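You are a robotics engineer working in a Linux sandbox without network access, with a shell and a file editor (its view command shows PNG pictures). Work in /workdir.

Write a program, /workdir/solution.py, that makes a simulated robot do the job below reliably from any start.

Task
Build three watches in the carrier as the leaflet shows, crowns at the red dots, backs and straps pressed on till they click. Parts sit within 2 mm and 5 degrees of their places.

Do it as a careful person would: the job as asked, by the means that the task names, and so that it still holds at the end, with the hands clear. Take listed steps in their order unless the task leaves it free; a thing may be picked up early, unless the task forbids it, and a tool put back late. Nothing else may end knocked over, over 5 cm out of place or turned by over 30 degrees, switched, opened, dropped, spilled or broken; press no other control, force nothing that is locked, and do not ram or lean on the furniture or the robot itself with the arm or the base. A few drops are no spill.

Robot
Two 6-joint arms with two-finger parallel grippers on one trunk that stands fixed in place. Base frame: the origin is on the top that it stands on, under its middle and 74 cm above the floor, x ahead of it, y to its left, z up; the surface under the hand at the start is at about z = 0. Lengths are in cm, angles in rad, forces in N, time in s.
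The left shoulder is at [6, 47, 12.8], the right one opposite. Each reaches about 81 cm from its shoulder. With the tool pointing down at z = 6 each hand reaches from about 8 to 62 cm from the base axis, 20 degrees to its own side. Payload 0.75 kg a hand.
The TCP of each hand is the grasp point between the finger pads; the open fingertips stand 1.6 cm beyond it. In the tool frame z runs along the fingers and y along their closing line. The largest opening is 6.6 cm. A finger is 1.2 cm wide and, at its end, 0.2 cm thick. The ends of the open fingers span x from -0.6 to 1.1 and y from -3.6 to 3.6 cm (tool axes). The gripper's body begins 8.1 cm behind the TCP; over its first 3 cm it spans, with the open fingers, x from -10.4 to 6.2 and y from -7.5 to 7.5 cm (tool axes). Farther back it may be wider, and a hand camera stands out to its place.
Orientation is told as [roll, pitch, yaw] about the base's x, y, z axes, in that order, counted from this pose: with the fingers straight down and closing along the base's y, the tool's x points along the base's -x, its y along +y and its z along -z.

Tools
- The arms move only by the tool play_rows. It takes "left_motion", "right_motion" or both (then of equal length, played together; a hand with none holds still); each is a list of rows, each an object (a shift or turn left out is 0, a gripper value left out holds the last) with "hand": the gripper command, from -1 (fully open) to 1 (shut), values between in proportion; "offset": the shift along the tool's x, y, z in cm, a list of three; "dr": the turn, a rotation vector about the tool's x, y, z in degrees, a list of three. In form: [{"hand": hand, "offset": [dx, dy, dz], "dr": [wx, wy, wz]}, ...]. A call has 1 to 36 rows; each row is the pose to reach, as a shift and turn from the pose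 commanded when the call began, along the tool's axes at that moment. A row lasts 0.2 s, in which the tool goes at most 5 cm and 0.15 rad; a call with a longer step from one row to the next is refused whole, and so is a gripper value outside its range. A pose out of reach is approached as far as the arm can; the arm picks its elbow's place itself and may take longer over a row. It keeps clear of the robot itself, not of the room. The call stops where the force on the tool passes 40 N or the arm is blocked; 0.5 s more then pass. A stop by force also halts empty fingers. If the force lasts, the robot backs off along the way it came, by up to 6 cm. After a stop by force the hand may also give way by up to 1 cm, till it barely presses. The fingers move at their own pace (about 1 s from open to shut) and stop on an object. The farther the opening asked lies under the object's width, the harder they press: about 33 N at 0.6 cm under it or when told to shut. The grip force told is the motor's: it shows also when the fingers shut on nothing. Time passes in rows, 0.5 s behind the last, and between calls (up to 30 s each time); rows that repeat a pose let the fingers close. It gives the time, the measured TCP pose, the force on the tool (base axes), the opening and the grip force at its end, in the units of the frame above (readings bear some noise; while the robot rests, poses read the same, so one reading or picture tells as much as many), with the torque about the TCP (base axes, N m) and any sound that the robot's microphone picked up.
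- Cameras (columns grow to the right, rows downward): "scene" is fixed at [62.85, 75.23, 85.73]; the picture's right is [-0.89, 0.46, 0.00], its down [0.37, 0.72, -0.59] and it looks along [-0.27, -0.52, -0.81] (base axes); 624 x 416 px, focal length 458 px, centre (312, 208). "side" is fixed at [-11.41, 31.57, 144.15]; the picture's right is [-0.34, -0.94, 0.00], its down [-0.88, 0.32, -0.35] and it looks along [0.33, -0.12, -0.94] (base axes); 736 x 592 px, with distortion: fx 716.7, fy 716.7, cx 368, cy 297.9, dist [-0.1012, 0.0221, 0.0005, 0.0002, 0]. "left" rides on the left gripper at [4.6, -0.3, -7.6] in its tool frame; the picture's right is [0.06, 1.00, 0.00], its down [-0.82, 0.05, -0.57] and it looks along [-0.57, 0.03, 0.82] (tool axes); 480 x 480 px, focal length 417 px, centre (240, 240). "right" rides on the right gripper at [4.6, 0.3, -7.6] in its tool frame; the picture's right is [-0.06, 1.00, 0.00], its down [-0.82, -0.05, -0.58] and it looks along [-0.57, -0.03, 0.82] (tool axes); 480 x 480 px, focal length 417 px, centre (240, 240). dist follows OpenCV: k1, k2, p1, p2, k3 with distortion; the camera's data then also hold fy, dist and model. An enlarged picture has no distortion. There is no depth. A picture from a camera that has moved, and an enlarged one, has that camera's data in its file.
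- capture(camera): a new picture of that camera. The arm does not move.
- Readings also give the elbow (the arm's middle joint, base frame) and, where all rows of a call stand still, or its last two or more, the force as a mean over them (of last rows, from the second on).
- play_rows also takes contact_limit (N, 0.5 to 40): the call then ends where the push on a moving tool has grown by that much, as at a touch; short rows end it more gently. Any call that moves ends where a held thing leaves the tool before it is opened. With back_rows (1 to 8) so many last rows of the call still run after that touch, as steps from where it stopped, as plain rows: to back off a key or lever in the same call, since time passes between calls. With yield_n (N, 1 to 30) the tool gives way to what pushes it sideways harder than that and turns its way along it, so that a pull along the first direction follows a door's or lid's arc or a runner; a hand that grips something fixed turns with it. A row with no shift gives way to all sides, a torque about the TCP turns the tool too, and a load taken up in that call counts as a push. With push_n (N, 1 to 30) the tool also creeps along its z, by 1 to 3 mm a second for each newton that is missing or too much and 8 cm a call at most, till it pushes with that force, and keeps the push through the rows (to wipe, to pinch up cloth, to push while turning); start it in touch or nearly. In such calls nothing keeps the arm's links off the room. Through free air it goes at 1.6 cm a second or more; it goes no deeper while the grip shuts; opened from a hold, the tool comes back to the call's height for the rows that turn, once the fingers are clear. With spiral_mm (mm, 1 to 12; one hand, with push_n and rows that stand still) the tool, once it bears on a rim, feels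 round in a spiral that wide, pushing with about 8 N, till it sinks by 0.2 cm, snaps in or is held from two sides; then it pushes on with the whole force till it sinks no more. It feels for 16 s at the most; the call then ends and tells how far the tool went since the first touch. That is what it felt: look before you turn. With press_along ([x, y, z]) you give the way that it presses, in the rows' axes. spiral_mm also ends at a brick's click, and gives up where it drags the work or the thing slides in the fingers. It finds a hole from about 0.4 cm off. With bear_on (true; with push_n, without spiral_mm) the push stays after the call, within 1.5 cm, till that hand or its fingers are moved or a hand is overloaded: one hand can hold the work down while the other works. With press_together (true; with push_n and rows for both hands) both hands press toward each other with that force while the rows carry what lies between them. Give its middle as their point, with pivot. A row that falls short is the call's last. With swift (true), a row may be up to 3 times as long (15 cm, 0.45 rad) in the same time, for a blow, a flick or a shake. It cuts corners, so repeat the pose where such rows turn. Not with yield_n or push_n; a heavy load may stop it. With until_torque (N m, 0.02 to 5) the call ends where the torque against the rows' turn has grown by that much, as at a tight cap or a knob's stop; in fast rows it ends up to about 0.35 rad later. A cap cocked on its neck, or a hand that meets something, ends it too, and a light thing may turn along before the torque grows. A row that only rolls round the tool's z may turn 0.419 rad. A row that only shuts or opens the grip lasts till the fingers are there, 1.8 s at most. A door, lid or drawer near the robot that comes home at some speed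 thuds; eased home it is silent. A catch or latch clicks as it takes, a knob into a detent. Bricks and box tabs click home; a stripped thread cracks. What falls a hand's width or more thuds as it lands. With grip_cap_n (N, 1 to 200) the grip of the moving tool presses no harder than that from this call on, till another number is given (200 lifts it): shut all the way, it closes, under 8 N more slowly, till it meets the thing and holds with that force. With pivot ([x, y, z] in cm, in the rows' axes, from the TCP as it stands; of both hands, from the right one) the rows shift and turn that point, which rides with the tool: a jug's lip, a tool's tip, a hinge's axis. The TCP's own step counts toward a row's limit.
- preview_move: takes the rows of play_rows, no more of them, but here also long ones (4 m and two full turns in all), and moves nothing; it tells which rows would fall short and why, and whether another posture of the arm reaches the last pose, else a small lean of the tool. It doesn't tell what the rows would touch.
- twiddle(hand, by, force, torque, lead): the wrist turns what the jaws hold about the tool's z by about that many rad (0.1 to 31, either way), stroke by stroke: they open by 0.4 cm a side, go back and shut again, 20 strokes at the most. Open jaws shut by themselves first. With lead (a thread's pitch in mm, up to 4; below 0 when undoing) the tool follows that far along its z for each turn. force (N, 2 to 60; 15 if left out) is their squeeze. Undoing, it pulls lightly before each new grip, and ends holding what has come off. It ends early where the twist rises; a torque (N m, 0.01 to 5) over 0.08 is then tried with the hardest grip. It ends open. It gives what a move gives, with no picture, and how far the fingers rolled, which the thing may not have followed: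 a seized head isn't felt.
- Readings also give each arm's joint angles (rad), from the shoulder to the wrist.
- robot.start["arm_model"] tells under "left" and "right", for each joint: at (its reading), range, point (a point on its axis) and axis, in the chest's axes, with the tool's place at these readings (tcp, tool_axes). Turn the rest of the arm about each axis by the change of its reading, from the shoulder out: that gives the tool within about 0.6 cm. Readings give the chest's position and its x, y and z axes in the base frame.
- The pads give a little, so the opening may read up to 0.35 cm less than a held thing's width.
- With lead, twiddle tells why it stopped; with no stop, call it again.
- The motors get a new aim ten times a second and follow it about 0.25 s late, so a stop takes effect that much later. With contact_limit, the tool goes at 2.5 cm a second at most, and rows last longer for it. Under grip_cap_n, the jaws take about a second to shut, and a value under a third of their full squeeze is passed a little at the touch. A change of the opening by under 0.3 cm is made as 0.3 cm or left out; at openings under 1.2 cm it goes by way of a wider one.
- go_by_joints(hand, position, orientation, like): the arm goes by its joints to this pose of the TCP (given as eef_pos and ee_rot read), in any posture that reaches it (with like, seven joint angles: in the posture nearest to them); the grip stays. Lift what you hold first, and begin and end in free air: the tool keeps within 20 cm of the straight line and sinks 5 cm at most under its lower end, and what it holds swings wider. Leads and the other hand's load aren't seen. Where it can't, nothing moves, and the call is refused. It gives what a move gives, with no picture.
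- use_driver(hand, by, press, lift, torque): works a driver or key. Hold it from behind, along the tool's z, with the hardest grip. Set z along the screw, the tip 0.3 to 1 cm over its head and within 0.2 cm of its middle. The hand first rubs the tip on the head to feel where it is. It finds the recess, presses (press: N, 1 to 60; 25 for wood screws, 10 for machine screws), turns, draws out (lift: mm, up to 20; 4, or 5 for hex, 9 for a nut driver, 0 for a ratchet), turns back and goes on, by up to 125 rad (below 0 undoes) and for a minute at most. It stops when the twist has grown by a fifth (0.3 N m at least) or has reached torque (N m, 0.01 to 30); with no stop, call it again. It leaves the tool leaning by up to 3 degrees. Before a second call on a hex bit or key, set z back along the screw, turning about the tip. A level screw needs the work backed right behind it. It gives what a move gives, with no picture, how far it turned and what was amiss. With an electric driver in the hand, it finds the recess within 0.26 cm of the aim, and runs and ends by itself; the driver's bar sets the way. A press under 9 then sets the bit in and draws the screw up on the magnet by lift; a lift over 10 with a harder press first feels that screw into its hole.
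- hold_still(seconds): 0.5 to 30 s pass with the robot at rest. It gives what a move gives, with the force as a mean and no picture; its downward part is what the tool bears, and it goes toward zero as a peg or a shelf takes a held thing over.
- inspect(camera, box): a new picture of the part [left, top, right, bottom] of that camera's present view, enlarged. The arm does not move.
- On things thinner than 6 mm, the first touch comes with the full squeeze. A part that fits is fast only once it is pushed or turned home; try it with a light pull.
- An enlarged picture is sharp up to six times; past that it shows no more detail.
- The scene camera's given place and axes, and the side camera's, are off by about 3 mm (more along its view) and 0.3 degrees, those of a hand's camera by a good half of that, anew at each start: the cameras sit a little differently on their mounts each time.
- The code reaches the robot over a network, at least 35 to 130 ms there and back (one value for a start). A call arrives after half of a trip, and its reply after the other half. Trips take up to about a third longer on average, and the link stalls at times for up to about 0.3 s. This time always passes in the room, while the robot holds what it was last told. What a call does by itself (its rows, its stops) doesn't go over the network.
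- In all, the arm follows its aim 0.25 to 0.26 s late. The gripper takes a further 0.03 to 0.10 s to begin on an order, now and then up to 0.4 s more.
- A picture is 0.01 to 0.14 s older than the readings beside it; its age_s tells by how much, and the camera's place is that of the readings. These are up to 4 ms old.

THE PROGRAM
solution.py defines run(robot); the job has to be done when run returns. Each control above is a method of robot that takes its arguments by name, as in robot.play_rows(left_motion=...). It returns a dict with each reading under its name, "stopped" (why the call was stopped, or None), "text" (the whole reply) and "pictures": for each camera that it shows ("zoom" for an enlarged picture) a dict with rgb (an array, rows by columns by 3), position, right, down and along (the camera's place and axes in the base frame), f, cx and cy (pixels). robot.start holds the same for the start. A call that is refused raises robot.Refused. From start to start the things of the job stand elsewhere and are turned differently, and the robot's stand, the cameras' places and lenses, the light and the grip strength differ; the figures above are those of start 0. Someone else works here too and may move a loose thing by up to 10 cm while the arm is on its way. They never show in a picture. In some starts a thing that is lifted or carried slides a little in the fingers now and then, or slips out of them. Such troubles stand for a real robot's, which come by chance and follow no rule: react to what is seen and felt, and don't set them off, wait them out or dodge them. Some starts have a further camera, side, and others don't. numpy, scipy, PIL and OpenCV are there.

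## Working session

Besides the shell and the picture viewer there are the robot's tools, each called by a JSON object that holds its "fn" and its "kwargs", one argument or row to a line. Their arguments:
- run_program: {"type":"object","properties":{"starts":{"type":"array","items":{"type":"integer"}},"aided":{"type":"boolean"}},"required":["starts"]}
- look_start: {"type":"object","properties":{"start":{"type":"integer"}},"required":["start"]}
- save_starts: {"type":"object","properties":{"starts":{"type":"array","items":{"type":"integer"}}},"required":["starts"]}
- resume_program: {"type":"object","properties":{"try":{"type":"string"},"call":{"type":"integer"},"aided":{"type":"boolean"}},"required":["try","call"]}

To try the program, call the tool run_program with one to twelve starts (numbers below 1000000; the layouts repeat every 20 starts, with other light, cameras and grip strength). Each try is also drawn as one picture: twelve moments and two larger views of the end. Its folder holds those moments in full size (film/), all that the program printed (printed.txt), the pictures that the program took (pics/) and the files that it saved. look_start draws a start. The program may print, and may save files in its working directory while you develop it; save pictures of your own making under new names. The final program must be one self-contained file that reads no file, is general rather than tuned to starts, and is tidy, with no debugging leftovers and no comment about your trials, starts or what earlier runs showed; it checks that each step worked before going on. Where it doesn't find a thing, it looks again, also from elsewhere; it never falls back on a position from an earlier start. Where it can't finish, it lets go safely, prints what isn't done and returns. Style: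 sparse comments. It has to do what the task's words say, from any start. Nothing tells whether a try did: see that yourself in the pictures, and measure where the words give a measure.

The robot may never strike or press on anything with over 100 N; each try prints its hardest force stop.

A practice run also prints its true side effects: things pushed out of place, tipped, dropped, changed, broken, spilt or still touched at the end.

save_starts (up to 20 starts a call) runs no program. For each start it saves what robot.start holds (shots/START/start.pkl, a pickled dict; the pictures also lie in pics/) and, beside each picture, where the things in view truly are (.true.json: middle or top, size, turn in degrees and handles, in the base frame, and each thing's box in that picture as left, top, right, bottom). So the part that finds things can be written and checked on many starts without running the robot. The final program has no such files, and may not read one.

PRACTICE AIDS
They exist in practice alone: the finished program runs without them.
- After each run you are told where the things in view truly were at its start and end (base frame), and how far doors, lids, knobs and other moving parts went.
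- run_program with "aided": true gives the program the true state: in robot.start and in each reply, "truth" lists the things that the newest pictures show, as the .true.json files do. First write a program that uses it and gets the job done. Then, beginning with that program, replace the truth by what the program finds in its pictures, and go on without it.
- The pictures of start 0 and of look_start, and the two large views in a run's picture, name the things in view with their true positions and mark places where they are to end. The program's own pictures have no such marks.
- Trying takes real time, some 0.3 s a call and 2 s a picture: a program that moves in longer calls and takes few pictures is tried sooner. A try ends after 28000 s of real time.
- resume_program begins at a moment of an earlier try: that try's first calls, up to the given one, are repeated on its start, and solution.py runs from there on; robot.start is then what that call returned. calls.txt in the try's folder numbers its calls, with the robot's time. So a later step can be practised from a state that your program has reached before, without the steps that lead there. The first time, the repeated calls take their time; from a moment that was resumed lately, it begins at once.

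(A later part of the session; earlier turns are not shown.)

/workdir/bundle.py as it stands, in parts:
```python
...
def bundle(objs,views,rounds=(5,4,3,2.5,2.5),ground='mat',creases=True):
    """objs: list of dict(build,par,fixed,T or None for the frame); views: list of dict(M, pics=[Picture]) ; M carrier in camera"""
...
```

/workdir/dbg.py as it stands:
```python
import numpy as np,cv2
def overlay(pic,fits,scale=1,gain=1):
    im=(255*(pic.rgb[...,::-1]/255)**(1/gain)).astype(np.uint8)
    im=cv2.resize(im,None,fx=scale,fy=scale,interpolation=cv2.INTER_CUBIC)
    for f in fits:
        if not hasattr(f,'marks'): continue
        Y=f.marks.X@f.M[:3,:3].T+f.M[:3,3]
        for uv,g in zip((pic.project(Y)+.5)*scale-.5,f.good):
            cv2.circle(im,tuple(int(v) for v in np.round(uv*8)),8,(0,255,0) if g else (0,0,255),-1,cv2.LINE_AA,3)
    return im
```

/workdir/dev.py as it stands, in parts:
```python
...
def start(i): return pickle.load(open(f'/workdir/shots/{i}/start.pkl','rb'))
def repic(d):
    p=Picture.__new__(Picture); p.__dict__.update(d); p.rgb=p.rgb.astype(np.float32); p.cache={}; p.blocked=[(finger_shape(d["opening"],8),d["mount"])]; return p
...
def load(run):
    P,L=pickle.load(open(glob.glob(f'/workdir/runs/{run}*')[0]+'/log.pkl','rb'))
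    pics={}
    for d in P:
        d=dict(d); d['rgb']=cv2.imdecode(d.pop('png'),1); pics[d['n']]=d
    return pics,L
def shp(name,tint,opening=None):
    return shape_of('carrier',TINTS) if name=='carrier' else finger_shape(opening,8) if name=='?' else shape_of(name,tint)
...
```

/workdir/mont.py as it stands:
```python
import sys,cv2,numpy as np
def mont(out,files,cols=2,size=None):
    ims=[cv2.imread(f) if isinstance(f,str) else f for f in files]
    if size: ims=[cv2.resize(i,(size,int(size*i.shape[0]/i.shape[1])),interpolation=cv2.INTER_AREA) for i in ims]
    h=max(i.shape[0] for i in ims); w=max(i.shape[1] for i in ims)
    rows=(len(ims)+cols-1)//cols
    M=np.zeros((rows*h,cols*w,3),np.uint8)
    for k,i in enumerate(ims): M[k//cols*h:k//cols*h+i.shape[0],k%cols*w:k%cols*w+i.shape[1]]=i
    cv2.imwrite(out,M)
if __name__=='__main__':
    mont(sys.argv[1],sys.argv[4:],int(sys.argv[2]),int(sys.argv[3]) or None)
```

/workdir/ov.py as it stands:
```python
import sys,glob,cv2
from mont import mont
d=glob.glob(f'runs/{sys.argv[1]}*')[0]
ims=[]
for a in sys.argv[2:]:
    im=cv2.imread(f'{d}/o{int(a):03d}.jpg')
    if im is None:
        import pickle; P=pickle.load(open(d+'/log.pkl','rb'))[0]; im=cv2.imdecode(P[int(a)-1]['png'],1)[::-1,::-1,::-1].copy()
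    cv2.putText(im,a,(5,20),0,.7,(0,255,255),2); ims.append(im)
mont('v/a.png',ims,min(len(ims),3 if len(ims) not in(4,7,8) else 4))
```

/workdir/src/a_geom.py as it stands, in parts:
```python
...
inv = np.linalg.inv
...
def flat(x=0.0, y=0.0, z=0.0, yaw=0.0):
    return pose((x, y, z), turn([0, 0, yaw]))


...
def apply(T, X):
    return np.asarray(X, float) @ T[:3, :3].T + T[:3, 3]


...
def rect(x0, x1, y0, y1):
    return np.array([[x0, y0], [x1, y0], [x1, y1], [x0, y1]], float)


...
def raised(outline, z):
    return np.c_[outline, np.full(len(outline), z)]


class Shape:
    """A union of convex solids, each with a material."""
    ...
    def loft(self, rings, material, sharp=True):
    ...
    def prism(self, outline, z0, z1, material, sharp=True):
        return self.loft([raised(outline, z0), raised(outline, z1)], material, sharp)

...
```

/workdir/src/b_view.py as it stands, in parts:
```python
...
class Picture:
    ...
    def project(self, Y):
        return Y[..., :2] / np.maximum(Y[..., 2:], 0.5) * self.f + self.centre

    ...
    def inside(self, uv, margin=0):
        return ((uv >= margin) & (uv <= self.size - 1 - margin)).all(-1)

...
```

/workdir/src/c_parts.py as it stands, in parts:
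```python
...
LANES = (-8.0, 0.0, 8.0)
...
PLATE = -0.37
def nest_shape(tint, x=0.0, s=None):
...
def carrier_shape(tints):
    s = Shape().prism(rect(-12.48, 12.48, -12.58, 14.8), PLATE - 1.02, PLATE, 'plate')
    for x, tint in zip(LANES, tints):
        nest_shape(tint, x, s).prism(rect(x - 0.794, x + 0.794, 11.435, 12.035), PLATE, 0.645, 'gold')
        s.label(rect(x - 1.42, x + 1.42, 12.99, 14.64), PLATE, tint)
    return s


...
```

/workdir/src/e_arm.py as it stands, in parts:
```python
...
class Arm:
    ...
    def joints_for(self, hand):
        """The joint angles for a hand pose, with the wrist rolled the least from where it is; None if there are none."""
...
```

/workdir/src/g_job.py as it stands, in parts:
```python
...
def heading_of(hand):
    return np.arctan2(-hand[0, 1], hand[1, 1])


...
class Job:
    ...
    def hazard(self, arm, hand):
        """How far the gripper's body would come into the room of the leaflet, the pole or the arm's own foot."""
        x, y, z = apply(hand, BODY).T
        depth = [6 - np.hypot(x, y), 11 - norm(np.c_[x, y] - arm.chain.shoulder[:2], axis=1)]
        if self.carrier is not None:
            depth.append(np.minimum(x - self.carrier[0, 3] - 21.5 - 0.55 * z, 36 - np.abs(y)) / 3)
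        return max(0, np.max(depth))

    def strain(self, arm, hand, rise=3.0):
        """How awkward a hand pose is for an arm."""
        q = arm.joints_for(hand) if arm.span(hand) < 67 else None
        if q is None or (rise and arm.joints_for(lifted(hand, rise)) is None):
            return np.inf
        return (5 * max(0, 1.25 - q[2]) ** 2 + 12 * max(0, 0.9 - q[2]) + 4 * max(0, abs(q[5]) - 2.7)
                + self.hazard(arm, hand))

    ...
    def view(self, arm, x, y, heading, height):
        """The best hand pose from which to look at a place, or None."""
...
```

{"fn": "run_program", "kwargs": {
  "starts": [40,43,25,47,31,58],
  "aided": true
}}

```text
start 40: the program ran to its end; ended at 712 s after 605 calls; force stops 0; side effects: none; picture: runs/040_start40/film.png
truly, at the start (base frame, cm): black watch case middle [32.7, 29.3, 0.5], turned -119.0 degrees; framed main board middle [49.9, 45.0, 1.5], turned -85.0 degrees; silver watch cell middle [42.4, 44.3, 1.5], turned -85.0 degrees; white watch case middle [37.7, 59.0, 0.5], turned 56.0 degrees; framed main board middle [50.6, 37.5, 1.5], turned -85.0 degrees; silver watch cell middle [43.1, 36.8, 1.5], turned -85.0 degrees; pink watch case middle [30.7, 43.9, 0.5], turned 101.0 degrees; framed main board middle [51.3, 30.1, 1.5], turned -85.0 degrees; silver watch cell middle [43.8, 29.3, 1.5], turned -85.0 degrees; black back cover middle [19.3, -26.0, 1.6], turned -111.0 degrees; black buckle strap middle [31.0, -29.8, 1.4], turned -111.0 degrees; black holed strap middle [30.6, -34.5, 1.3], turned -111.0 degrees; white back cover middle [24.6, -12.0, 1.6], turned -111.0 degrees; white buckle strap middle [37.4, -12.5, 1.4], turned -111.0 degrees; white holed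 strap middle [37.1, -17.3, 1.3], turned -111.0 degrees; pink back cover middle [22.0, -19.0, 1.6], turned -111.0 degrees
truly, at the end (base frame, cm): black watch case middle [35.0, 17.9, 1.9], turned -90.0 degrees; white watch case middle [35.0, 9.9, 1.9], turned -90.0 degrees; silver watch cell middle [34.7, 9.9, 2.2], turned -89.0 degrees; pink watch case middle [35.0, 1.8, 1.9], turned -90.0 degrees; framed main board middle [35.0, 10.0, 1.9], turned -90.0 degrees; black back cover middle [35.0, 18.0, 2.6], turned -90.0 degrees; black buckle strap middle [31.0, -29.8, 1.4], turned -111.0 degrees; black holed strap middle [30.6, -34.5, 1.3], turned -111.0 degrees; white back cover middle [28.2, 6.8, 1.3], turned -91.0 degrees; white buckle strap middle [37.4, -12.5, 1.4], turned -111.0 degrees; white holed strap middle [37.1, -17.3, 1.3], turned -111.0 degrees; pink back cover middle [35.0, 2.0, 2.6], turned -90.0 degrees; pink buckle strap middle [34.2, -21.1, 1.4], turned -111.0 degrees; pink holed strap middle [33.8, -25.9, 1.3], turned -111.0 degrees; strap rest middle [29.9, -22.0, 0.7], turned -111.0 degrees; board rest middle [46.8, 37.2, 0.7], turned -85.0 degrees
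the fingers did not get down round the cell of the pink watch
the fingers did not get down round the cell of the pink watch
the fingers did not get down round the cell of the pink watch
the fingers did not get down round the cell of the pink watch
the fingers did not get down round the cell of the white watch
the fingers did not get down round the cell of the white watch
the fingers did not get down round the cell of the white watch
the cell of the white watch is not where it was put
the carrier is not where it was
the back of the white watch is not where it was let go
ce(Job, 'find', lambda s, r, part: say('FOUND', part.label, _p(r), 'p%d' % _n[0]))
                                                                    ~~^^^
  File "solution.py", line 1504, in _p
    def _p(T): return np.round(np.r_[T[:3, 3], np.degrees(yaw_of(T) if T[2, 2] > 0 else heading_of(T))], 2)
                                     ~^^^^^^^
TypeError: 'NoneType' object is not subscriptable

real 673.8107645511627

start 43: the program ran to its end; ended at 353 s after 219 calls; force stops 0; side effects: none; picture: runs/040_start43/film.png
truly, at the start (base frame, cm): black watch case middle [40.0, 39.2, 0.5], turned 13.0 degrees; framed main board middle [48.2, 24.4, 1.5], turned -84.0 degrees; silver watch cell middle [40.6, 23.7, 1.5], turned -84.0 degrees; white watch case middle [15.8, -4.9, 0.5], turned 157.0 degrees; framed main board middle [48.9, 16.9, 1.5], turned -84.0 degrees; silver watch cell middle [41.3, 16.2, 1.5], turned -84.0 degrees; pink watch case middle [15.5, 24.0, 0.5], turned -62.0 degrees; framed main board middle [49.6, 9.5, 1.5], turned -84.0 degrees; silver watch cell middle [42.0, 8.7, 1.5], turned -84.0 degrees; black back cover middle [23.5, -46.9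, 1.6], turned -112.0 degrees; black buckle strap middle [35.1, -50.9, 1.4], turned -112.0 degrees; black holed strap middle [34.6, -55.6, 1.3], turned -112.0 degrees; white back cover middle [29.0, -33.0, 1.6], turned -112.0 degrees; white buckle strap middle [41.8, -33.8, 1.4], turned -112.0 degrees; white holed strap middle [41.4, -38.5, 1.3], turned -112.0 degrees; pink back cover middle [26.3, -40.0, 1.6], turned -112.0 degrees
truly, at the end (base frame, cm): black watch case middle [35.0, -2.1, 1.9], turned -90.0 degrees; framed main board middle [25.4, -6.3, 1.2], turned -89.0 degrees; silver watch cell middle [40.6, 23.7, 1.5], turned -84.0 degrees; white watch case middle [35.0, -10.1, 1.9], turned -90.0 degrees; framed main board middle [25.2, -6.4, 1.7], turned -89.0 degrees; silver watch cell middle [41.3, 16.2, 1.5], turned -84.0 degrees; pink watch case middle [35.0, -18.1, 1.9], turned -90.0 degrees; framed main board middle [49.6, 9.5, 1.5], turned -84.0 degrees; silver watch cell middle [42.0, 8.7, 1.5], turned -84.0 degrees; black back cover middle [23.5, -46.9, 1.6], turned -112.0 degrees; black buckle strap middle [35.1, -50.9, 1.4], turned -112.0 degrees; black holed strap middle [34.6, -55.6, 1.3], turned -112.0 degrees; white back cover middle [29.0, -33.0, 1.6], turned -112.0 degrees; white buckle strap middle [41.8, -33.8, 1.4], turned -112.0 degrees; white holed strap middle [41.4, -38.5, 1.3], turned -112.0 degrees; pink back cover middle [26.3, -40.0, 1.6], turned -112.0 degrees
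the board of the pink watch did not go down into its place
the board of the pink watch did not go down into its place
ce(Job, 'find', lambda s, r, part: say('FOUND', part.label, _p(r), 'p%d' % _n[0]))
                                                                    ~~^^^
  File "solution.py", line 1504, in _p
    def _p(T): return np.round(np.r_[T[:3, 3], np.degrees(yaw_of(T) if T[2, 2] > 0 else heading_of(T))], 2)
                                     ~^^^^^^^
TypeError: 'NoneType' object is not subscriptable

real 356.6695489883423

start 25: the program ran to its end; ended at 514 s after 309 calls; force stops 0; side effects: none; picture: runs/040_start25/film.png
truly, at the start (base frame, cm): black watch case middle [30.9, 50.4, 0.5], turned 108.0 degrees; framed main board middle [41.9, 35.4, 1.5], turned -82.0 degrees; silver watch cell middle [34.4, 34.3, 1.5], turned -82.0 degrees; white watch case middle [26.1, 21.3, 0.5], turned 179.0 degrees; framed main board middle [42.9, 27.9, 1.5], turned -82.0 degrees; silver watch cell middle [35.4, 26.9, 1.5], turned -82.0 degrees; pink watch case middle [21.3, 33.3, 0.5], turned -114.0 degrees; framed main board middle [44.0, 20.5, 1.5], turned -82.0 degrees; silver watch cell middle [36.4, 19.5, 1.5], turned -82.0 degrees; black back cover middle [23.1, -43.4, 1.6], turned -78.0 degrees; black buckle strap middle [35.0, -40.3, 1.4], turned -78.0 degrees; black holed strap middle [37.2, -44.5, 1.3], turned -78.0 degrees; white back cover middle [20.0, -28.7, 1.6], turned -78.0 degrees; white buckle strap middle [31.2, -22.3, 1.4], turned -78.0 degrees; white holed strap middle [33.4, -26.5, 1.3], turned -78.0 degrees; pink back cover middle [21.6, -36.1, 1.6], turned -78.0 degrees
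truly, at the end (base frame, cm): black watch case middle [30.0, 7.9, 1.9], turned -90.0 degrees; framed main board middle [20.6, 3.8, 1.2], turned -90.0 degrees; silver watch cell middle [34.4, 34.3, 1.5], turned -82.0 degrees; white watch case middle [30.0, -0.2, 1.9], turned -90.0 degrees; framed main board middle [20.7, 5.1, 1.7], turned -85.0 degrees; silver watch cell middle [35.4, 26.9, 1.5], turned -82.0 degrees; pink watch case middle [30.0, -8.1, 1.9], turned -90.0 degrees; framed main board middle [20.7, 4.6, 2.1], turned -87.0 degrees; silver watch cell middle [36.4, 19.5, 1.5], turned -82.0 degrees; black back cover middle [23.1, -43.4, 1.6], turned -78.0 degrees; black buckle strap middle [35.0, -40.3, 1.4], turned -78.0 degrees; black holed strap middle [37.2, -44.5, 1.3], turned -78.0 degrees; white back cover middle [20.0, -28.7, 1.6], turned -78.0 degrees; white buckle strap middle [31.2, -22.3, 1.4], turned -78.0 degrees; white holed strap middle [33.4, -26.5, 1.3], turned -78.0 degrees; pink back cover middle [21.6, -36.1, 1.6], turned -78.0 degrees
the board of the pink watch did not go down into its place
the fingers missed the board of the pink watch
the board of the pink watch did not go down into its place
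the board of the pink watch did not go down into its place
ce(Job, 'find', lambda s, r, part: say('FOUND', part.label, _p(r), 'p%d' % _n[0]))
                                                                    ~~^^^
  File "solution.py", line 1504, in _p
    def _p(T): return np.round(np.r_[T[:3, 3], np.degrees(yaw_of(T) if T[2, 2] > 0 else heading_of(T))], 2)
                                     ~^^^^^^^
TypeError: 'NoneType' object is not subscriptable

real 492.95829582214355

start 47: the program ran to its end; ended at 442 s after 332 calls; force stops 0; side effects: none; picture: runs/040_start47/film.png
truly, at the start (base frame, cm): black watch case middle [9.7, 30.1, 0.5], turned -82.0 degrees; framed main board middle [39.5, 51.6, 1.5], turned -90.0 degrees; silver watch cell middle [31.9, 51.6, 1.5], turned -90.0 degrees; white watch case middle [19.8, 38.5, 0.5], turned -42.0 degrees; framed main board middle [39.5, 44.1, 1.5], turned -90.0 degrees; silver watch cell middle [31.9, 44.1, 1.5], turned -90.0 degrees; pink watch case middle [56.1, 32.2, 0.5], turned -54.0 degrees; framed main board middle [39.5, 36.6, 1.5], turned -90.0 degrees; silver watch cell middle [31.9, 36.6, 1.5], turned -90.0 degrees; black back cover middle [21.3, -27.1, 1.6], turned -95.0 degrees; black buckle strap middle [33.5, -27.6, 1.4], turned -95.0 degrees; black holed strap middle [34.5, -32.3, 1.3], turned -95.0 degrees; white back cover middle [22.6, -12.2, 1.6], turned -95.0 degrees; white buckle strap middle [35.2, -9.3, 1.4], turned -95.0 degrees; white holed strap middle [36.1, -14.0, 1.3], turned -95.0 degrees; pink back cover middle [22.0, -19.7, 1.6], turned -95.0 degrees
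truly, at the end (base frame, cm): black watch case middle [25.0, 17.9, 1.9], turned -90.0 degrees; framed main board middle [25.1, 1.9, 1.9], turned -90.0 degrees; silver watch cell middle [31.9, 51.6, 1.5], turned -90.0 degrees; white watch case middle [25.0, 9.9, 1.9], turned -90.0 degrees; framed main board middle [25.0, 18.0, 1.9], turned -90.0 degrees; silver watch cell middle [15.1, 14.1, 1.2], turned -90.0 degrees; pink watch case middle [25.0, 1.8, 1.9], turned -90.0 degrees; framed main board middle [24.9, 10.1, 1.9], turned -90.0 degrees; silver watch cell middle [31.9, 36.6, 1.5], turned -90.0 degrees; black back cover middle [21.3, -27.1, 1.6], turned -95.0 degrees; black buckle strap middle [33.5, -27.6, 1.4], turned -95.0 degrees; black holed strap middle [34.5, -32.3, 1.3], turned -95.0 degrees; white back cover middle [22.6, -12.2, 1.6], turned -95.0 degrees; white buckle strap middle [35.2, -9.3, 1.4], turned -95.0 degrees; white holed strap middle [36.1, -14.0, 1.3], turned -95.0 degrees; pink back cover middle [22.0, -19.7, 1.6], turned -95.0 degrees
the cell of the pink watch did not go down into its place
ce(Job, 'find', lambda s, r, part: say('FOUND', part.label, _p(r), 'p%d' % _n[0]))
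                                                                    ~~^^^
  File "solution.py", line 1504, in _p
    def _p(T): return np.round(np.r_[T[:3, 3], np.degrees(yaw_of(T) if T[2, 2] > 0 else heading_of(T))], 2)
                                     ~^^^^^^^
TypeError: 'NoneType' object is not subscriptable

real 466.2925183773041

start 31: the program ran to its end; ended at 1075 s after 805 calls; force stops 0; side effects: none; picture: runs/040_start31/film.png
truly, at the start (base frame, cm): black watch case middle [7.8, 21.6, 0.5], turned -19.0 degrees; framed main board middle [38.5, 36.3, 1.5], turned -92.0 degrees; silver watch cell middle [30.9, 36.6, 1.5], turned -92.0 degrees; white watch case middle [17.4, 19.7, 0.5], turned -46.0 degrees; framed main board middle [38.2, 28.8, 1.5], turned -92.0 degrees; silver watch cell middle [30.6, 29.1, 1.5], turned -92.0 degrees; pink watch case middle [35.4, 48.0, 0.5], turned 146.0 degrees; framed main board middle [37.9, 21.4, 1.5], turned -92.0 degrees; silver watch cell middle [30.3, 21.7, 1.5], turned -92.0 degrees; black back cover middle [21.6, -40.8, 1.6], turned -74.0 degrees; black buckle strap middle [33.2, -36.8, 1.4], turned -74.0 degrees; black holed strap middle [35.7, -40.9, 1.3], turned -74.0 degrees; white back cover middle [17.5, -26.3, 1.6], turned -74.0 degrees; white buckle strap middle [28.2, -19.1, 1.4], turned -74.0 degrees; white holed strap middle [30.7, -23.2, 1.3], turned -74.0 degrees; pink back cover middle [19.5, -33.5, 1.6], turned -74.0 degrees
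truly, at the end (base frame, cm): black watch case middle [25.0, 7.9, 1.9], turned -90.0 degrees; framed main board middle [25.1, 8.0, 1.9], turned -90.0 degrees; silver watch cell middle [24.7, 7.9, 2.1], turned -90.0 degrees; white watch case middle [25.0, -0.2, 1.9], turned -90.0 degrees; framed main board middle [15.1, 4.0, 1.2], turned -90.0 degrees; silver watch cell middle [24.6, 0.0, 2.1], turned -89.0 degrees; pink watch case middle [25.0, -8.1, 1.9], turned -91.0 degrees; framed main board middle [25.0, 0.0, 1.9], turned -90.0 degrees; silver watch cell middle [30.3, 21.7, 1.5], turned -92.0 degrees; black back cover middle [15.1, -3.9, 1.3], turned -90.0 degrees; black buckle strap middle [18.1, 8.0, 2.2], turned -90.0 degrees; black holed strap middle [18.9, 4.1, 1.4], turned -90.0 degrees; white back cover middle [25.0, 0.0, 2.6], turned -90.0 degrees; white buckle strap middle [18.1, 0.0, 2.2], turned -90.0 degrees; white holed strap middle [33.3, 0.0, 2.1], turned -90.0 degrees; pink back cover middle [25.0, -8.0, 2.6], turned -91.0 degrees
the board of the pink watch did not go down into its place
the left arm fell short
the left arm fell short
the left arm fell short
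the left arm fell short
the fingers did not get down round the cell of the white watch
the fingers did not get down round the cell of the white watch
the fingers did not get down round the cell of the white watch
the fingers did not get down round the cell of the white watch
the carrier is not where it was
the carrier is not where it was
the carrier is not where it was
the carrier is not where it was
the holed strap of the black watch is not in the fingers as it was
the left arm fell short
the left arm fell short
the left arm fell short
the left arm fell short
missing ['board of the pink watch', 'cell of the pink watch', 'cell of the white watch', 'back of the black watch', 'holed strap of the black watch']
real 910.339209318161

start 58: the program ran to its end; ended at 361 s after 226 calls; force stops 0; side effects: none; picture: runs/040_start58/film.png
truly, at the start (base frame, cm): black watch case middle [13.1, 31.1, 0.5], turned -150.0 degrees; framed main board middle [45.3, 36.3, 1.5], turned -97.0 degrees; silver watch cell middle [37.7, 37.2, 1.5], turned -97.0 degrees; white watch case middle [57.4, 37.3, 0.5], turned 138.0 degrees; framed main board middle [44.4, 28.9, 1.5], turned -97.0 degrees; silver watch cell middle [36.8, 29.8, 1.5], turned -97.0 degrees; pink watch case middle [16.5, 10.6, 0.5], turned -52.0 degrees; framed main board middle [43.5, 21.4, 1.5], turned -97.0 degrees; silver watch cell middle [35.9, 22.3, 1.5], turned -97.0 degrees; black back cover middle [25.7, -37.2, 1.6], turned -110.0 degrees; black buckle strap middle [37.4, -40.8, 1.4], turned -110.0 degrees; black holed strap middle [37.0, -45.6, 1.3], turned -110.0 degrees; white back cover middle [30.9, -23.1, 1.6], turned -110.0 degrees; white buckle strap middle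 [43.7, -23.6, 1.4], turned -110.0 degrees; white holed strap middle [43.4, -28.4, 1.3], turned -110.0 degrees; pink back cover middle [28.3, -30.1, 1.6], turned -110.0 degrees
truly, at the end (base frame, cm): black watch case middle [35.0, 7.9, 1.9], turned -90.0 degrees; framed main board middle [45.3, 36.3, 1.5], turned -97.0 degrees; silver watch cell middle [37.7, 37.2, 1.5], turned -97.0 degrees; white watch case middle [35.0, -0.2, 1.9], turned -90.0 degrees; framed main board middle [25.1, 4.0, 1.2], turned -90.0 degrees; silver watch cell middle [36.8, 29.8, 1.5], turned -97.0 degrees; pink watch case middle [35.0, -8.2, 1.9], turned -90.0 degrees; framed main board middle [25.0, 3.7, 1.7], turned -91.0 degrees; silver watch cell middle [35.9, 22.3, 1.5], turned -97.0 degrees; black back cover middle [25.7, -37.2, 1.6], turned -110.0 degrees; black buckle strap middle [37.4, -40.8, 1.4], turned -110.0 degrees; black holed strap middle [37.0, -45.6, 1.3], turned -110.0 degrees; white back cover middle [30.9, -23.1, 1.6], turned -110.0 degrees; white buckle strap middle [43.7, -23.6, 1.4], turned -110.0 degrees; white holed strap middle [43.4, -28.4, 1.3], turned -110.0 degrees; pink back cover middle [28.3, -30.1, 1.6], turned -110.0 degrees
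the left arm was stopped: stopped in row 10 (left hand): the held thing left the tool; the commanded pose is now the measured one
the board of the pink watch did not go down into its place
the board of the pink watch did not go down into its place
ce(Job, 'find', lambda s, r, part: say('FOUND', part.label, _p(r), 'p%d' % _n[0]))
                                                                    ~~^^^
  File "solution.py", line 1504, in _p
    def _p(T): return np.round(np.r_[T[:3, 3], np.degrees(yaw_of(T) if T[2, 2] > 0 else heading_of(T))], 2)
                                     ~^^^^^^^
TypeError: 'NoneType' object is not subscriptable

real 363.543936252594
```

```bash
cd /workdir && grep -v 'fit p' runs/040_start58/log.txt | cut -c1-170 | sed -n '28,75p'
```

```text
[ 138 c68]    fingers 5.60 -> 5.71 0.0 [  19.71   24.16    3.75 -131.66]
[ 140 c70]   servo True p22 [ 0.02 -0.06  0.09] [-0.2  0.2 -0.1] r 27
[ 142 c72]   servo True p23 [-0.03 -0.    0.08] [-0.1  0.1 -0.1] r 27
[ 144 c73]    fingers 0.00 -> 4.55 8.4 [  19.35   24.03    0.75 -131.48]
[ 145 c74]  picked case of the black watch left heading -0 lean 0 opening 4.55 8.5 [0.02 0.   0.08] [-0.   0.1  0. ]
[ 151 c78]   servo True p25 [0.03 0.03 0.06] [ 0.  -0.4 -0.1] r 49
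[ 153 c80]   servo True p26 [-0.01  0.05  0.02] [0.1 0.  0.1] r 49
[ 154 c81]    fingers 5.35 -> 5.35 0.1 [ 34.84   7.69   2.25 -88.81]
[ 158 c84]  seen p27 [-0.01 -0.01 -0.07] [ 0.1 -1.7 -0.1] True
[ 158 c84]  put seat
[ 158 c84] INSTALL case of the black watch True real 148
[ 158 c84]   guess [ 57.17  37.98   0.33 139.37]
[ 168 c87] FOUND case of the white watch [ 57.73  37.17   0.21 139.11] p28
[ 180 c92]    fingers 5.60 -> 5.77 0.2 [ 57.74  37.14   3.85 139.  ]
[ 182 c94]   servo True p30 [-0.05 -0.05 -0.01] [-0.1  0.4  0. ] r 52
[ 183 c96]   servo True p31 [-0.12  0.02  0.1 ] [ 0.   0.3 -0. ] r 52
[ 185 c97]    fingers 0.00 -> 4.55 7.7 [ 57.5   37.18   0.82 139.39]
[ 187 c98]  picked case of the white watch left heading -0 lean 0 opening 4.55 8.1 [0.11 0.   0.1 ] [-0.   0.2 -0. ]
[ 206 c106]   servo True p33 [ 0.01 -0.01 -0.2 ] [-0.3 -0.1  0.1] r 55
[ 210 c110]   servo True p35 [ 0.01 -0.03  0.  ] [-0.5 -0.1  0.1] r 55
[ 211 c111]    fingers 5.35 -> 5.35 0.1 [ 34.83  -0.38   2.23 -88.53]
[ 214 c114]  seen p36 [0.04 0.   0.01] [ 0.1 -0.6  0.1] True
[ 214 c114]  put seat
[ 214 c114] INSTALL case of the white watch True real 203
[ 214 c114]   guess [ 44.16  29.46   1.42 -91.48]
[ 222 c116] FOUND board of the pink watch [ 44.43  28.79   1.66 -95.57] p37
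[ 228 c119]    fingers 2.92 -> 3.01 0.1 [44.04 28.84  4.88 -5.34]
[ 231 c122]   servo True p39 [ 0.01 -0.01  0.01] [-0.  -0.  -0.1] r 42
[ 233 c124]   servo True p40 [-0.1   0.02  0.06] [ 0.1  0.3 -0.2] r 42
[ 234 c125]    fingers 0.00 -> 2.55 8.1 [43.97 28.78  1.58 -5.12]
[ 236 c126]  picked board of the pink watch left heading 90 lean 6 opening 2.55 8.6 [-0.1  -0.   -0.01] [ 0.  -0.3  0. ]
[ 243 c130]   servo True p42 [-0.11  0.05 -0.03] [-0.1 -0.   0.3] r 54
[ 247 c134]   servo False p44 [ 0.02 -0.01  0.27] [-0.  -0.5  0.2] r 55
[ 249 c136]   servo True p45 [ 0.02 -0.   -0.09] [ 0.1 -0.1  0.3] r 55
[ 253 c140]   servo False p47 [-0.01 -0.05  0.3 ] [ 0.1 -0.4  0.2] r 55
[ 254 c142]   servo True p48 [ 0.04  0.07 -0.03] [ 0.2 -0.2 -0.1] r 54
[ 258 c146]   servo False p50 [-0.02 -0.    0.26] [-0.  -0.5 -0.3] r 55
[ 260 c148]   servo True p51 [ 0.06 -0.02  0.08] [ 0.1 -0.1  0.2] r 55
[ 264 c152]   servo False p53 [-0.03 -0.02  0.26] [-0.  -0.4  0.1] r 55
[ 264 c152]   ! put the board of the pink watch did not go down into its place
[ 267 c154]    fingers 0.00 -> 2.55 8.3 [24.53 -4.22  2.53  1.71]
[ 272 c157]    fingers 3.55 -> 3.53 0.1 [24.4   3.75  1.38  1.6 ]
[ 272 c161]   TRUTH board framed [45.3, 36.3, 1.5] y-97.0 t0; framed [25.0, 4.1, 1.2] y-90.0 t0; framed [43.5, 21.4, 1.5] y-97.0 t0 last [24.40149063  3.74753852]
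[ 276 c163]   guess [ 42.67  21.41   1.31 -91.25]
[ 282 c165] FOUND board of the pink watch [ 43.35  21.29   1.59 -95.63] p55
[ 289 c168]    fingers 2.92 -> 3.04 0.1 [43.   21.3   4.86 -5.68]
[ 290 c170]   servo True p57 [-0.02 -0.02  0.05] [ 0.   0.1 -0.2] r 45
[ 292 c172]   servo True p58 [ 0.03 -0.05  0.07] [-0.1 -0.1 -0.2] r 45
```

```bash
cd /workdir && grep -E 'p4[1-7] ' runs/040_start58/log.txt | cut -c1-170; python ov.py 040_start58 41 42 44
```

```text
[ 241 c128]     fit p41 carrier share 0.98 n 191 err 0.41 moved [-0.34  0.02 -0.17] [ 0.  -0.2 -0.1]
[ 241 c128]     fit p41 board share 0.96 n 99 err 0.49 moved [-0.   -0.03  0.02] [ 0.6 -0.2 -0. ]
[ 241 c128]     fit p41 carrier share 0.98 n 200 err 0.41 moved [-0.  0. -0.] [ 0. -0. -0.]
[ 243 c130]     fit p42 board share 0.94 n 99 err 0.56 moved [-0. -0. -0.] [ 0.3 -0.  -0. ]
[ 243 c130]     fit p42 carrier share 0.94 n 155 err 0.41 moved [-0.02  0.03  0.  ] [0.1 0.1 0.1]
[ 243 c130]   servo True p42 [-0.11  0.05 -0.03] [-0.1 -0.   0.3] r 54
[ 245 c132]     fit p43 board share 0.95 n 101 err 0.56 moved [-0.    0.    0.03] [ 0.6  0.2 -0.1]
[ 245 c132]     fit p43 carrier share 0.85 n 130 err 0.34 moved [ 0.01  0.03 -0.02] [0.2 0.  0.1]
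[ 247 c134]     fit p44 board share 0.95 n 101 err 0.56 moved [-0.  0. -0.] [ 0.   0.2 -0. ]
[ 247 c134]     fit p44 carrier share 0.92 n 137 err 0.34 moved [ 0.   -0.01 -0.  ] [0. 0. 0.]
[ 247 c134]   servo False p44 [ 0.02 -0.01  0.27] [-0.  -0.5  0.2] r 55
[ 249 c136]     fit p45 board share 0.95 n 101 err 0.59 moved [-0.  0. -0.] [ 0.1  0.  -0. ]
[ 249 c136]     fit p45 carrier share 0.94 n 150 err 0.40 moved [ 0.01 -0.02  0.02] [-0.1 -0.  -0.1]
[ 249 c136]   servo True p45 [ 0.02 -0.   -0.09] [ 0.1 -0.1  0.3] r 55
[ 251 c138]     fit p46 board share 0.93 n 97 err 0.55 moved [-0.   -0.01  0.02] [ 0.5  0.1 -0. ]
[ 251 c138]     fit p46 carrier share 0.91 n 137 err 0.36 moved [-0.02  0.02  0.  ] [ 0.1 -0.   0.1]
[ 253 c140]     fit p47 board share 0.95 n 100 err 0.59 moved [-0.  0. -0.] [0.1 0.1 0. ]
[ 253 c140]     fit p47 carrier share 0.90 n 134 err 0.33 moved [0.01 0.   0.  ] [0.1 0.1 0. ]
[ 253 c140]   servo False p47 [-0.01 -0.05  0.3 ] [ 0.1 -0.4  0.2] r 55
```

View /workdir/v/a.png

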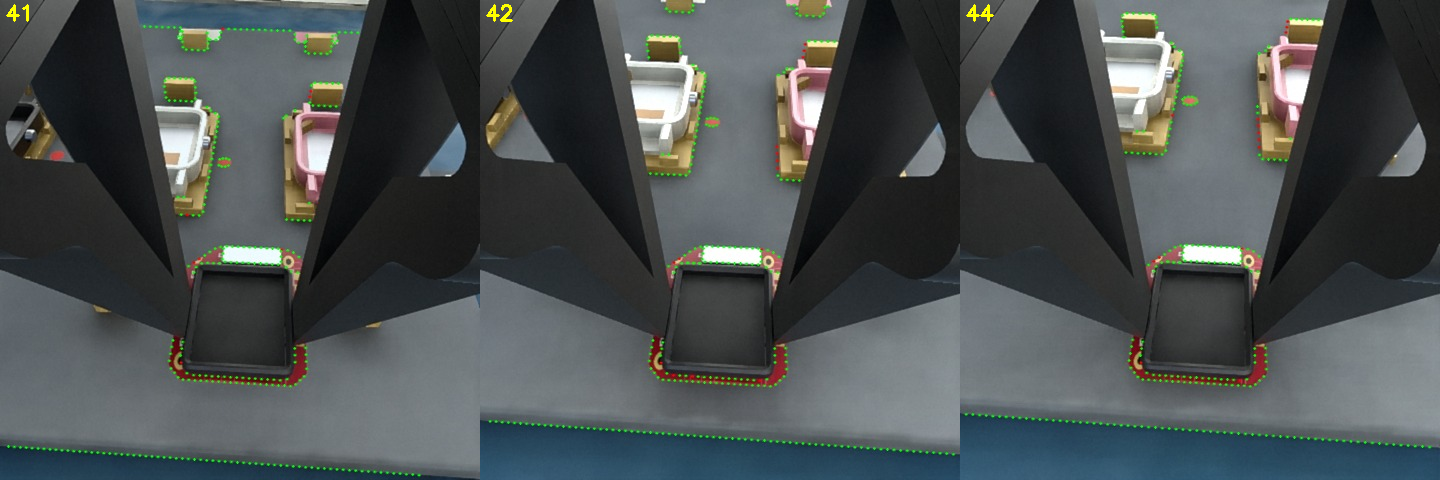

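```bash
cd /workdir && cat > t14.py <<'E'
from bundle import *
import random
def plate(p):
    s = Shape().loft([raised(rect(-p.px+c, p.px-c, p.py0+c, p.py1-c),z) for c,z in ((p.c0,PLATE-p.th),(0,PLATE-.9),(0,PLATE-p.h),(p.c1,PLATE))],'plate')
    for x, tint in zip(LANES, TT):
        nest_shape(tint, x, s).prism(rect(x - 0.794, x + 0.794, 11.435, 12.035), PLATE, 0.645, 'gold')
    return s
def plain(p):
    s = Shape().prism(rect(-p.px, p.px, p.py0, p.py1),PLATE-p.th,PLATE,'plate')
    for x, tint in zip(LANES, TT):
        nest_shape(tint, x, s).prism(rect(x - 0.794, x + 0.794, 11.435, 12.035), PLATE, 0.645, 'gold')
    return s
TT=('other',)*3
for runs in (('040_start58','040_start40'),('040_start31','040_start47')):
  V=[]
  for run in runs:
    pics,L=load(run); E={e['n']:e for e in L if e['name']=='carrier' and e['share']>.8}
    E=[e for e in E.values() if repic(pics[e['n']]).inside(repic(pics[e['n']]).project(apply(e['M'],[[x,-12.5,-1] for x in range(-12,13,3)]))).sum()>1 or random.random()<.1]
    random.seed(1); random.shuffle(E)
    for e in E[:16]:
        p=repic(pics[e['n']]); p.blocked=[(shp(n,t,e['opening']),M) for n,t,M in e['others']]
        V.append(dict(M=e['M'],pics=[p]))
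  o=[dict(build=plain,par=dict(px=12.48,py0=-12.58,py1=14.8,th=1.02),fixed=[],T=np.eye(4),free=False)]
  M0=[v['M'].copy() for v in V]
  bundle(o,V,(5,4,3,2.5),creases=False)
  print(len(V),np.round([ (inv(v['M'])-inv(m))[2,3] for v,m in zip(V,M0)],2))
E
python t14.py
```

```text
{(0, False): (0.2, 0.95)}
plain [0. 0. 0.] [0. 0. 0.] px=12.432 py0=-12.470? py1=14.753? th=0.840?
31 [-0.2  -0.23 -0.27 -0.27 -0.23  0.01 -0.28 -0.04 -0.26 -0.21 -0.27 -0.21 -0.21 -0.28 -0.22  0.   -0.1   0.01 -0.11  0.08  0.02 -0.    0.02  0.    0.    0.01 -0.03  0.05  0.01  0.    0.02]
{(0, False): (0.17, 0.97)}
plain [0. 0. 0.] [0. 0. 0.] px=12.474 py0=-12.449? py1=14.821? th=0.965?
20 [-0.21 -0.    0.02 -0.02 -0.28  0.08  0.   -0.26 -0.03 -0.29 -0.29 -0.27  0.01  0.02 -0.18 -0.01 -0.22 -0.   -0.02 -0.01]
```

```bash
cd /workdir && sed -i 's/rect(-12.48, 12.48, -12.58, 14.8), PLATE - 1.02/rect(-12.46, 12.46, -12.46, 14.8), PLATE - 0.92/' src/c_parts.py && sed -i "s/say('FOUND', part.label, _p(r), /say('FOUND', part.label, _p(r if r is not None else part.at), /" hooks.py && cat > sm.sh <<'E'
# summary of the notable lines
for r in "$@"; do for d in runs/$r*; do echo == $d; grep -E '^\[.*\](   ! |   EVENT|   TRUTH|   servo False| INSTALL.*False|  seen.*False|  pressed.*False| Traceback)' $d/log.txt | grep -v "heard: snap" | cut -c1-${W:-150} | head -${N:-30}; done; done
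E
grep -v 'fit p' runs/040_start31/log.txt | cut -c1-150 | awk '/fell short/ && !c++ {print NR}' ; grep -v 'fit p' runs/040_start31/log.txt | grep -B6 -m1 'fell short' | cut -c1-170;  grep -B12 -m1 'carrier is not where' runs/040_start31/log.txt | cut -c1-170; grep -B12 -A8 -m1 'not in the fingers' runs/040_start31/log.txt | cut -c1-170; grep -h "seen p" runs/040*/log.txt | awk '{print $NF}' | sort | uniq -c;  grep -h "EVENT" runs/040*/log.txt | cut -c12-120 | sed 's/^.*EVENT//' | sort | uniq -c
```

```text
63
[ 239 c153]   servo True p56 [-0.02  0.05  0.08] [-0.1  0.   0.3] r 45
[ 243 c157]   servo False p58 [ 0.02 -0.06  0.35] [-0.4  0.3  0.3] r 45
[ 243 c157]   ! put the board of the pink watch did not go down into its place
[ 246 c159]    fingers 0.00 -> 2.55 7.3 [13.78  2.88  2.87  1.38]
[ 252 c162]    fingers 3.55 -> 3.54 0.1 [13.77  2.84  1.5   1.12]
[ 252 c166]   TRUTH board framed [38.5, 36.3, 1.5] y-92.0 t0; framed [15.2, 4.0, 1.2] y-90.0 t0; framed [37.9, 21.4, 1.5] y-92.0 t0 last [13.76725749  2.84182977]
[ 255 c167]   ! find the left arm fell short
[ 597 c465]   servo True p171 [ 0.05 -0.02  0.09] [0.1 0.9 0.3] r 44
[ 599 c466]    fingers 4.54 -> 4.55 0.0 [14.7  -3.4   1.45  2.43]
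[ 602 c469]     fit p172 carrier share 0.77 n 227 err 0.53 moved [-0.03  0.04 -0.03] [0.1 0.6 0.5]
[ 602 c469]     fit p172 case share 0.00 n 0 err 9.00 moved [0. 0. 0.] [-0.  0.  0.]
[ 602 c469]     fit p172 back share 0.68 n 126 err 0.32 moved [-0.08 -0.08 -0.07] [-0.4  0.2 -0.4]
[ 602 c469]  seen p172 [11.94 -9.82 -1.26] [-1.3  0.3  0. ] False
[ 602 c469]  put [ 4.  -9.8]
[ 613 c472]     fit p173 carrier share 0.62 n 152 err 0.60 moved [ 0.14 -0.35  0.14] [-0.8 -0.1 -0.2]
[ 613 c472]     fit p173 carrier share 0.62 n 152 err 0.60 moved [-0. -0. -0.] [-0.  0.  0.]
[ 613 c472]     fit p173 back share 0.68 n 125 err 0.27 moved [-0.   -0.08  0.01] [ 0.5  0.1 -0.4]
[ 615 c473]    fingers 5.40 -> 5.39 0.2 [ 14.51  -4.91   4.31 -88.82]
[ 617 c475]     fit p174 carrier share 0.54 n 87 err 0.53 moved [-0.04  0.01  0.05] [0.1 0.1 0.1]
[ 617 c475]   ! servo the carrier is not where it was
[ 959 c714]    fingers 3.20 -> 3.17 0.0 [ 31.71 -41.85   4.61  18.4 ]
[ 963 c717]     fit p242 holed share 0.88 n 254 err 0.32 moved [-0.01 -0.02 -0.06] [ 0.3 -0.  -0. ]
[ 963 c717]   servo True p242 [0.02 0.03 0.07] [-0.3 -0.2  0.1] r 26
[ 964 c719]     fit p243 holed share 0.89 n 257 err 0.36 moved [ 0.03 -0.01 -0.01] [ 0.1 -0.  -0. ]
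[ 964 c719]   servo True p243 [-0.01  0.02 -0.02] [-0.1  0.1 -0.2] r 26
[ 966 c720]    fingers 0.00 -> 2.16 8.7 [ 31.81 -41.85   1.36  17.99]
[ 968 c721]  picked holed strap of the black watch right heading 90 lean 0 opening 2.16 8.6 [-0.01 -0.   -0.02] [ 0.  -0.1 -0. ]
[ 973 c723]     fit p244 carrier share 0.94 n 124 err 0.30 moved [-0.2   0.25 -0.07] [ 0.2 -0.   0. ]
[ 973 c723]     fit p244 holed share 0.80 n 206 err 0.52 moved [-0.02 -0.02  0.06] [-0.4 -0.1 -0.3]
[ 973 c723]     fit p244 carrier share 0.94 n 126 err 0.31 moved [-0.    0.   -0.01] [0.1 0.  0. ]
[ 976 c725]     fit p245 holed share 0.35 n 90 err 0.55 moved [ 0.2   0.01 -0.02] [ 0.2 -0.1 -0.4]
[ 976 c725]     fit p245 holed share 0.35 n 90 err 0.50 moved [ 0.22  0.02 -0.08] [ 0.5 -1.7 -0.3]
[ 976 c725]   ! servo the holed strap of the black watch is not in the fingers as it was
[ 976 c725]   ! put the holed strap of the black watch is not in the fingers as it was
[ 979 c727]    fingers 0.00 -> 2.16 7.7 [14.33  4.42  4.19  2.7 ]
[ 987 c732]    fingers 3.16 -> 3.15 0.0 [14.39  4.58  1.89  3.1 ]
[ 987 c736]   TRUTH holed black [18.9, 4.1, 1.4] y-90.0 t4; white [30.7, -23.2, 1.3] y-74.0 t0 last [14.39247956  4.57628534]
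[ 998 c738]   ! find the left arm fell short
[1000 c744]   TRUTH holed black [18.9, 4.1, 1.4] y-90.0 t4; white [30.7, -23.2, 1.3] y-74.0 t0 last [14.39247956  4.57628534]
[1002 c745]   ! find the left arm fell short
[1004 c751]   TRUTH holed black [18.9, 4.1, 1.4] y-90.0 t4; white [30.7, -23.2, 1.3] y-74.0 t0 last [14.39247956  4.57628534]
     12 False
     46 True
      9   ['heard: snap']
      1  stopped in row 10 (left hand): the held thing left the tool; the commanded pose is now the []
```

```bash
cd /workdir && python ov.py 040_start31 172 173 174 244 245 243; grep -h "seen p" runs/040*/log.txt | grep False | cut -c1-100; grep -B8 -A14 -m1 'left the tool' runs/040_start58/log.txt | grep -v 'fit p' | cut -c1-170
```

```text
[ 514 c309]  seen p106 [-12.54  -9.39   0.17] [ 1.8 -0.5  3.1] False
[ 419 c315]  seen p110 [ 0.02 -0.08  0.23] [-0.2  0.4  0.6] False
[ 602 c469]  seen p172 [11.94 -9.82 -1.26] [-1.3  0.3  0. ] False
[ 281 c198]  seen p71 [ 0.01 -0.    0.15] [-0.8  0.5  0.4] False
[ 370 c313]  seen p127 [0.16 0.12 0.41] [  1.1 -13.9   2.4] False
[ 427 c373]  seen p159 [0.03 0.04 0.18] [0.5 0.7 0.4] False
[ 578 c522]  seen p218 [11.92 -9.86 -1.25] [-0.3 -0.5  0.6] False
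[ 711 c605]  seen p242 [ 3.27 -6.85 -1.24] [ 0.1 -0.8 -1.1] False
[  80 c37]  seen p14 [-11.95  -8.97  -0.37] [ 0.1 -0.5  0.3] False
[ 352 c219]  seen p76 [-11.68 -10.09   0.07] [0.1 0.3 0.8] False
[ 441 c332]  seen p129 [-12.31  -9.33  -0.95] [ 1.5 -0.2 -0.9] False
[ 361 c226]  seen p75 [-11.7  -10.08  -0.23] [ 0.1  0.2 -0.7] False
[ 103 c47]    fingers 5.60 -> 5.6 0.1 [  13.5    30.58    3.58 -148.78]
[ 104 c49]   servo True p17 [ 0.01 -0.08  0.1 ] [-0.1 -0.  -0.1] r 18
[ 106 c51]   servo True p18 [ 0.   -0.02  0.05] [-0.2 -0.2 -0.1] r 18
[ 108 c52]    fingers 0.00 -> 4.55 8.4 [  12.87   30.76    0.74 -148.61]
[ 110 c53]  picked case of the black watch left heading -0 lean 0 opening 4.55 8.6 [0.   0.   0.05] [ 0.  -0.1  0. ]
[ 113 c54]    EVENT stopped in row 10 (left hand): the held thing left the tool; the commanded pose is now the []
[ 113 c54]   ! put the left arm was stopped: stopped in row 10 (left hand): the held thing left the tool; the commanded pose is now the measured one
[ 117 c57]    fingers 0.00 -> 0.0 13.6 [  23.73   19.62    7.08 -119.11]
[ 117 c61]   TRUTH case black [19.5, 24.3, 0.5] y-133.0 t0; white [57.4, 37.3, 0.5] y138.0 t0; pink [35.0, -8.2, 1.9] y-90.0 t0 last [23.73073665 19.62084277]
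[ 124 c63]   guess [  19.28   24.34    0.32 -131.85]
[ 133 c65] FOUND case of the black watch [  19.66   24.12    0.09 -131.59] p20
[ 138 c68]    fingers 5.60 -> 5.71 0.0 [  19.71   24.16    3.75 -131.66]
[ 140 c70]   servo True p22 [ 0.02 -0.06  0.09] [-0.2  0.2 -0.1] r 27
[ 142 c72]   servo True p23 [-0.03 -0.    0.08] [-0.1  0.1 -0.1] r 27
[ 144 c73]    fingers 0.00 -> 4.55 8.4 [  19.35   24.03    0.75 -131.48]
[ 145 c74]  picked case of the black watch left heading -0 lean 0 opening 4.55 8.5 [0.02 0.   0.08] [-0.   0.1  0. ]
```

View /workdir/v/a.png

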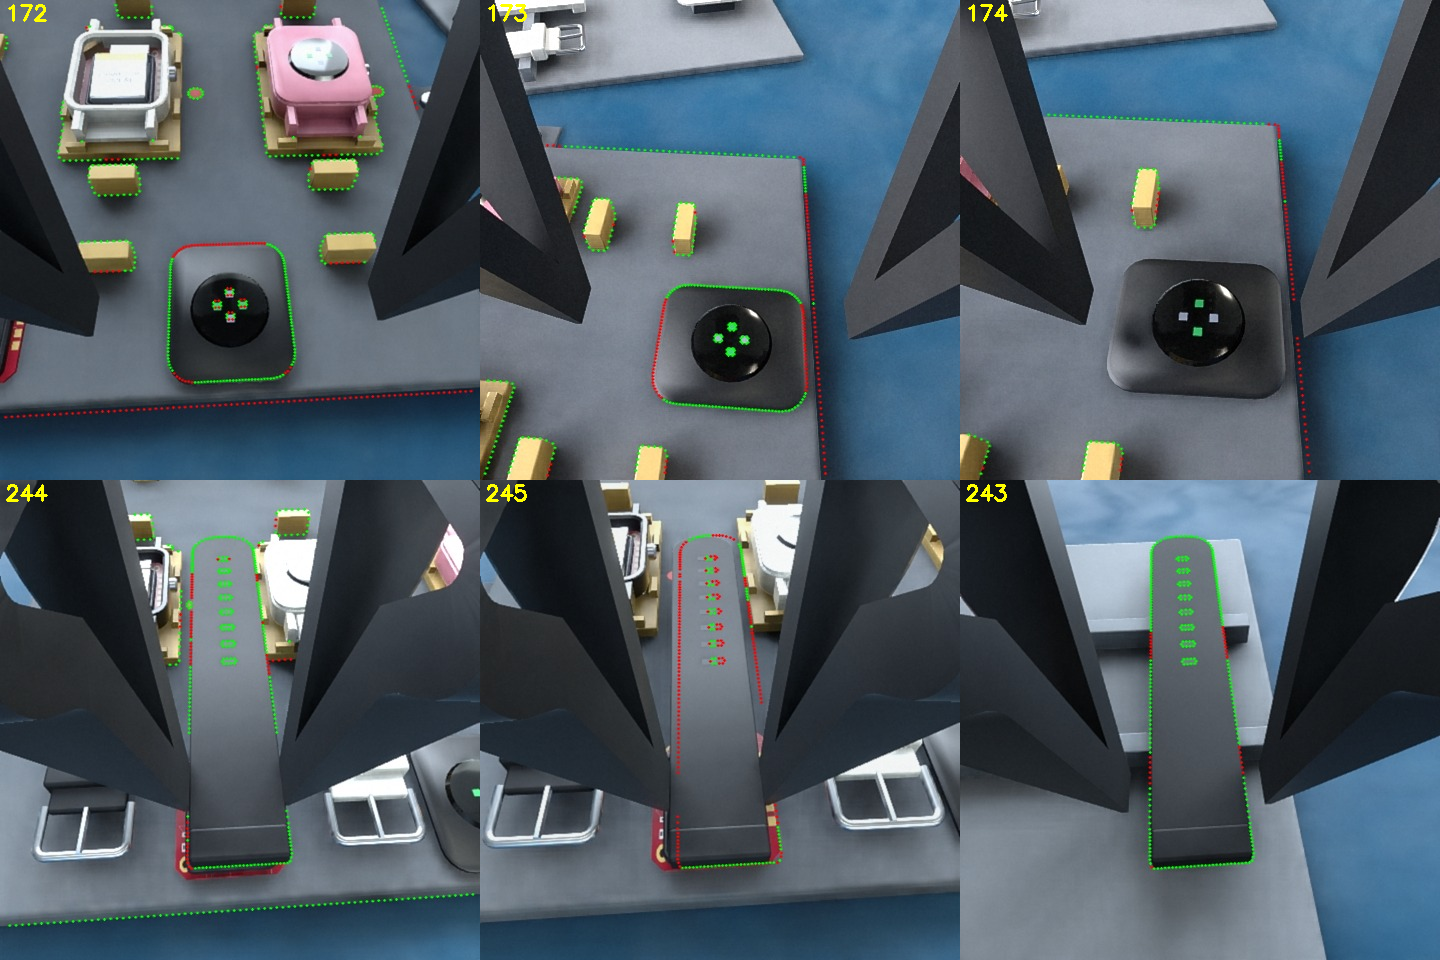

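```bash
cd /workdir && cat > t15.py <<'E'
from dev import *
class R: pass
r=R(); r.start=start(11); job=Job(r); job.carrier=flat(25,0,1.4,-np.pi/2)
a=job.arms['left']
for h in (.25,1.47,-.97):
    T=job.view(a,13.77,2.84,h,20.); print(np.round(T[:3,3],1),deg(heading_of(T)),job.strain(a,T,0),job.hazard(a,T),a.joints_for(T))
E
python t15.py; ls runs/040_start31/film/ | head -3
```

```text
[ 0.6 -0.5 20. ] 14.32394487827058 0.8231538659843541 0 [ 1.76403077  0.51254756  0.88646849 -0.19482428  1.8283165   1.97155152]
[21.3  2.1 20. ] 174.224795884231 0.2436364335056572 0 [ 1.24676537  0.41643403  1.02925742 -0.00084303  1.69550002 -1.9965441 ]
[ 6.1 14.1 20. ] -55.57690612768986 0 0 [ 1.64867396 -0.20893091  1.85410847 -0.13422225  1.33506798  0.69868165]
00_0s.png
01_59s.png
02_114s.png
```

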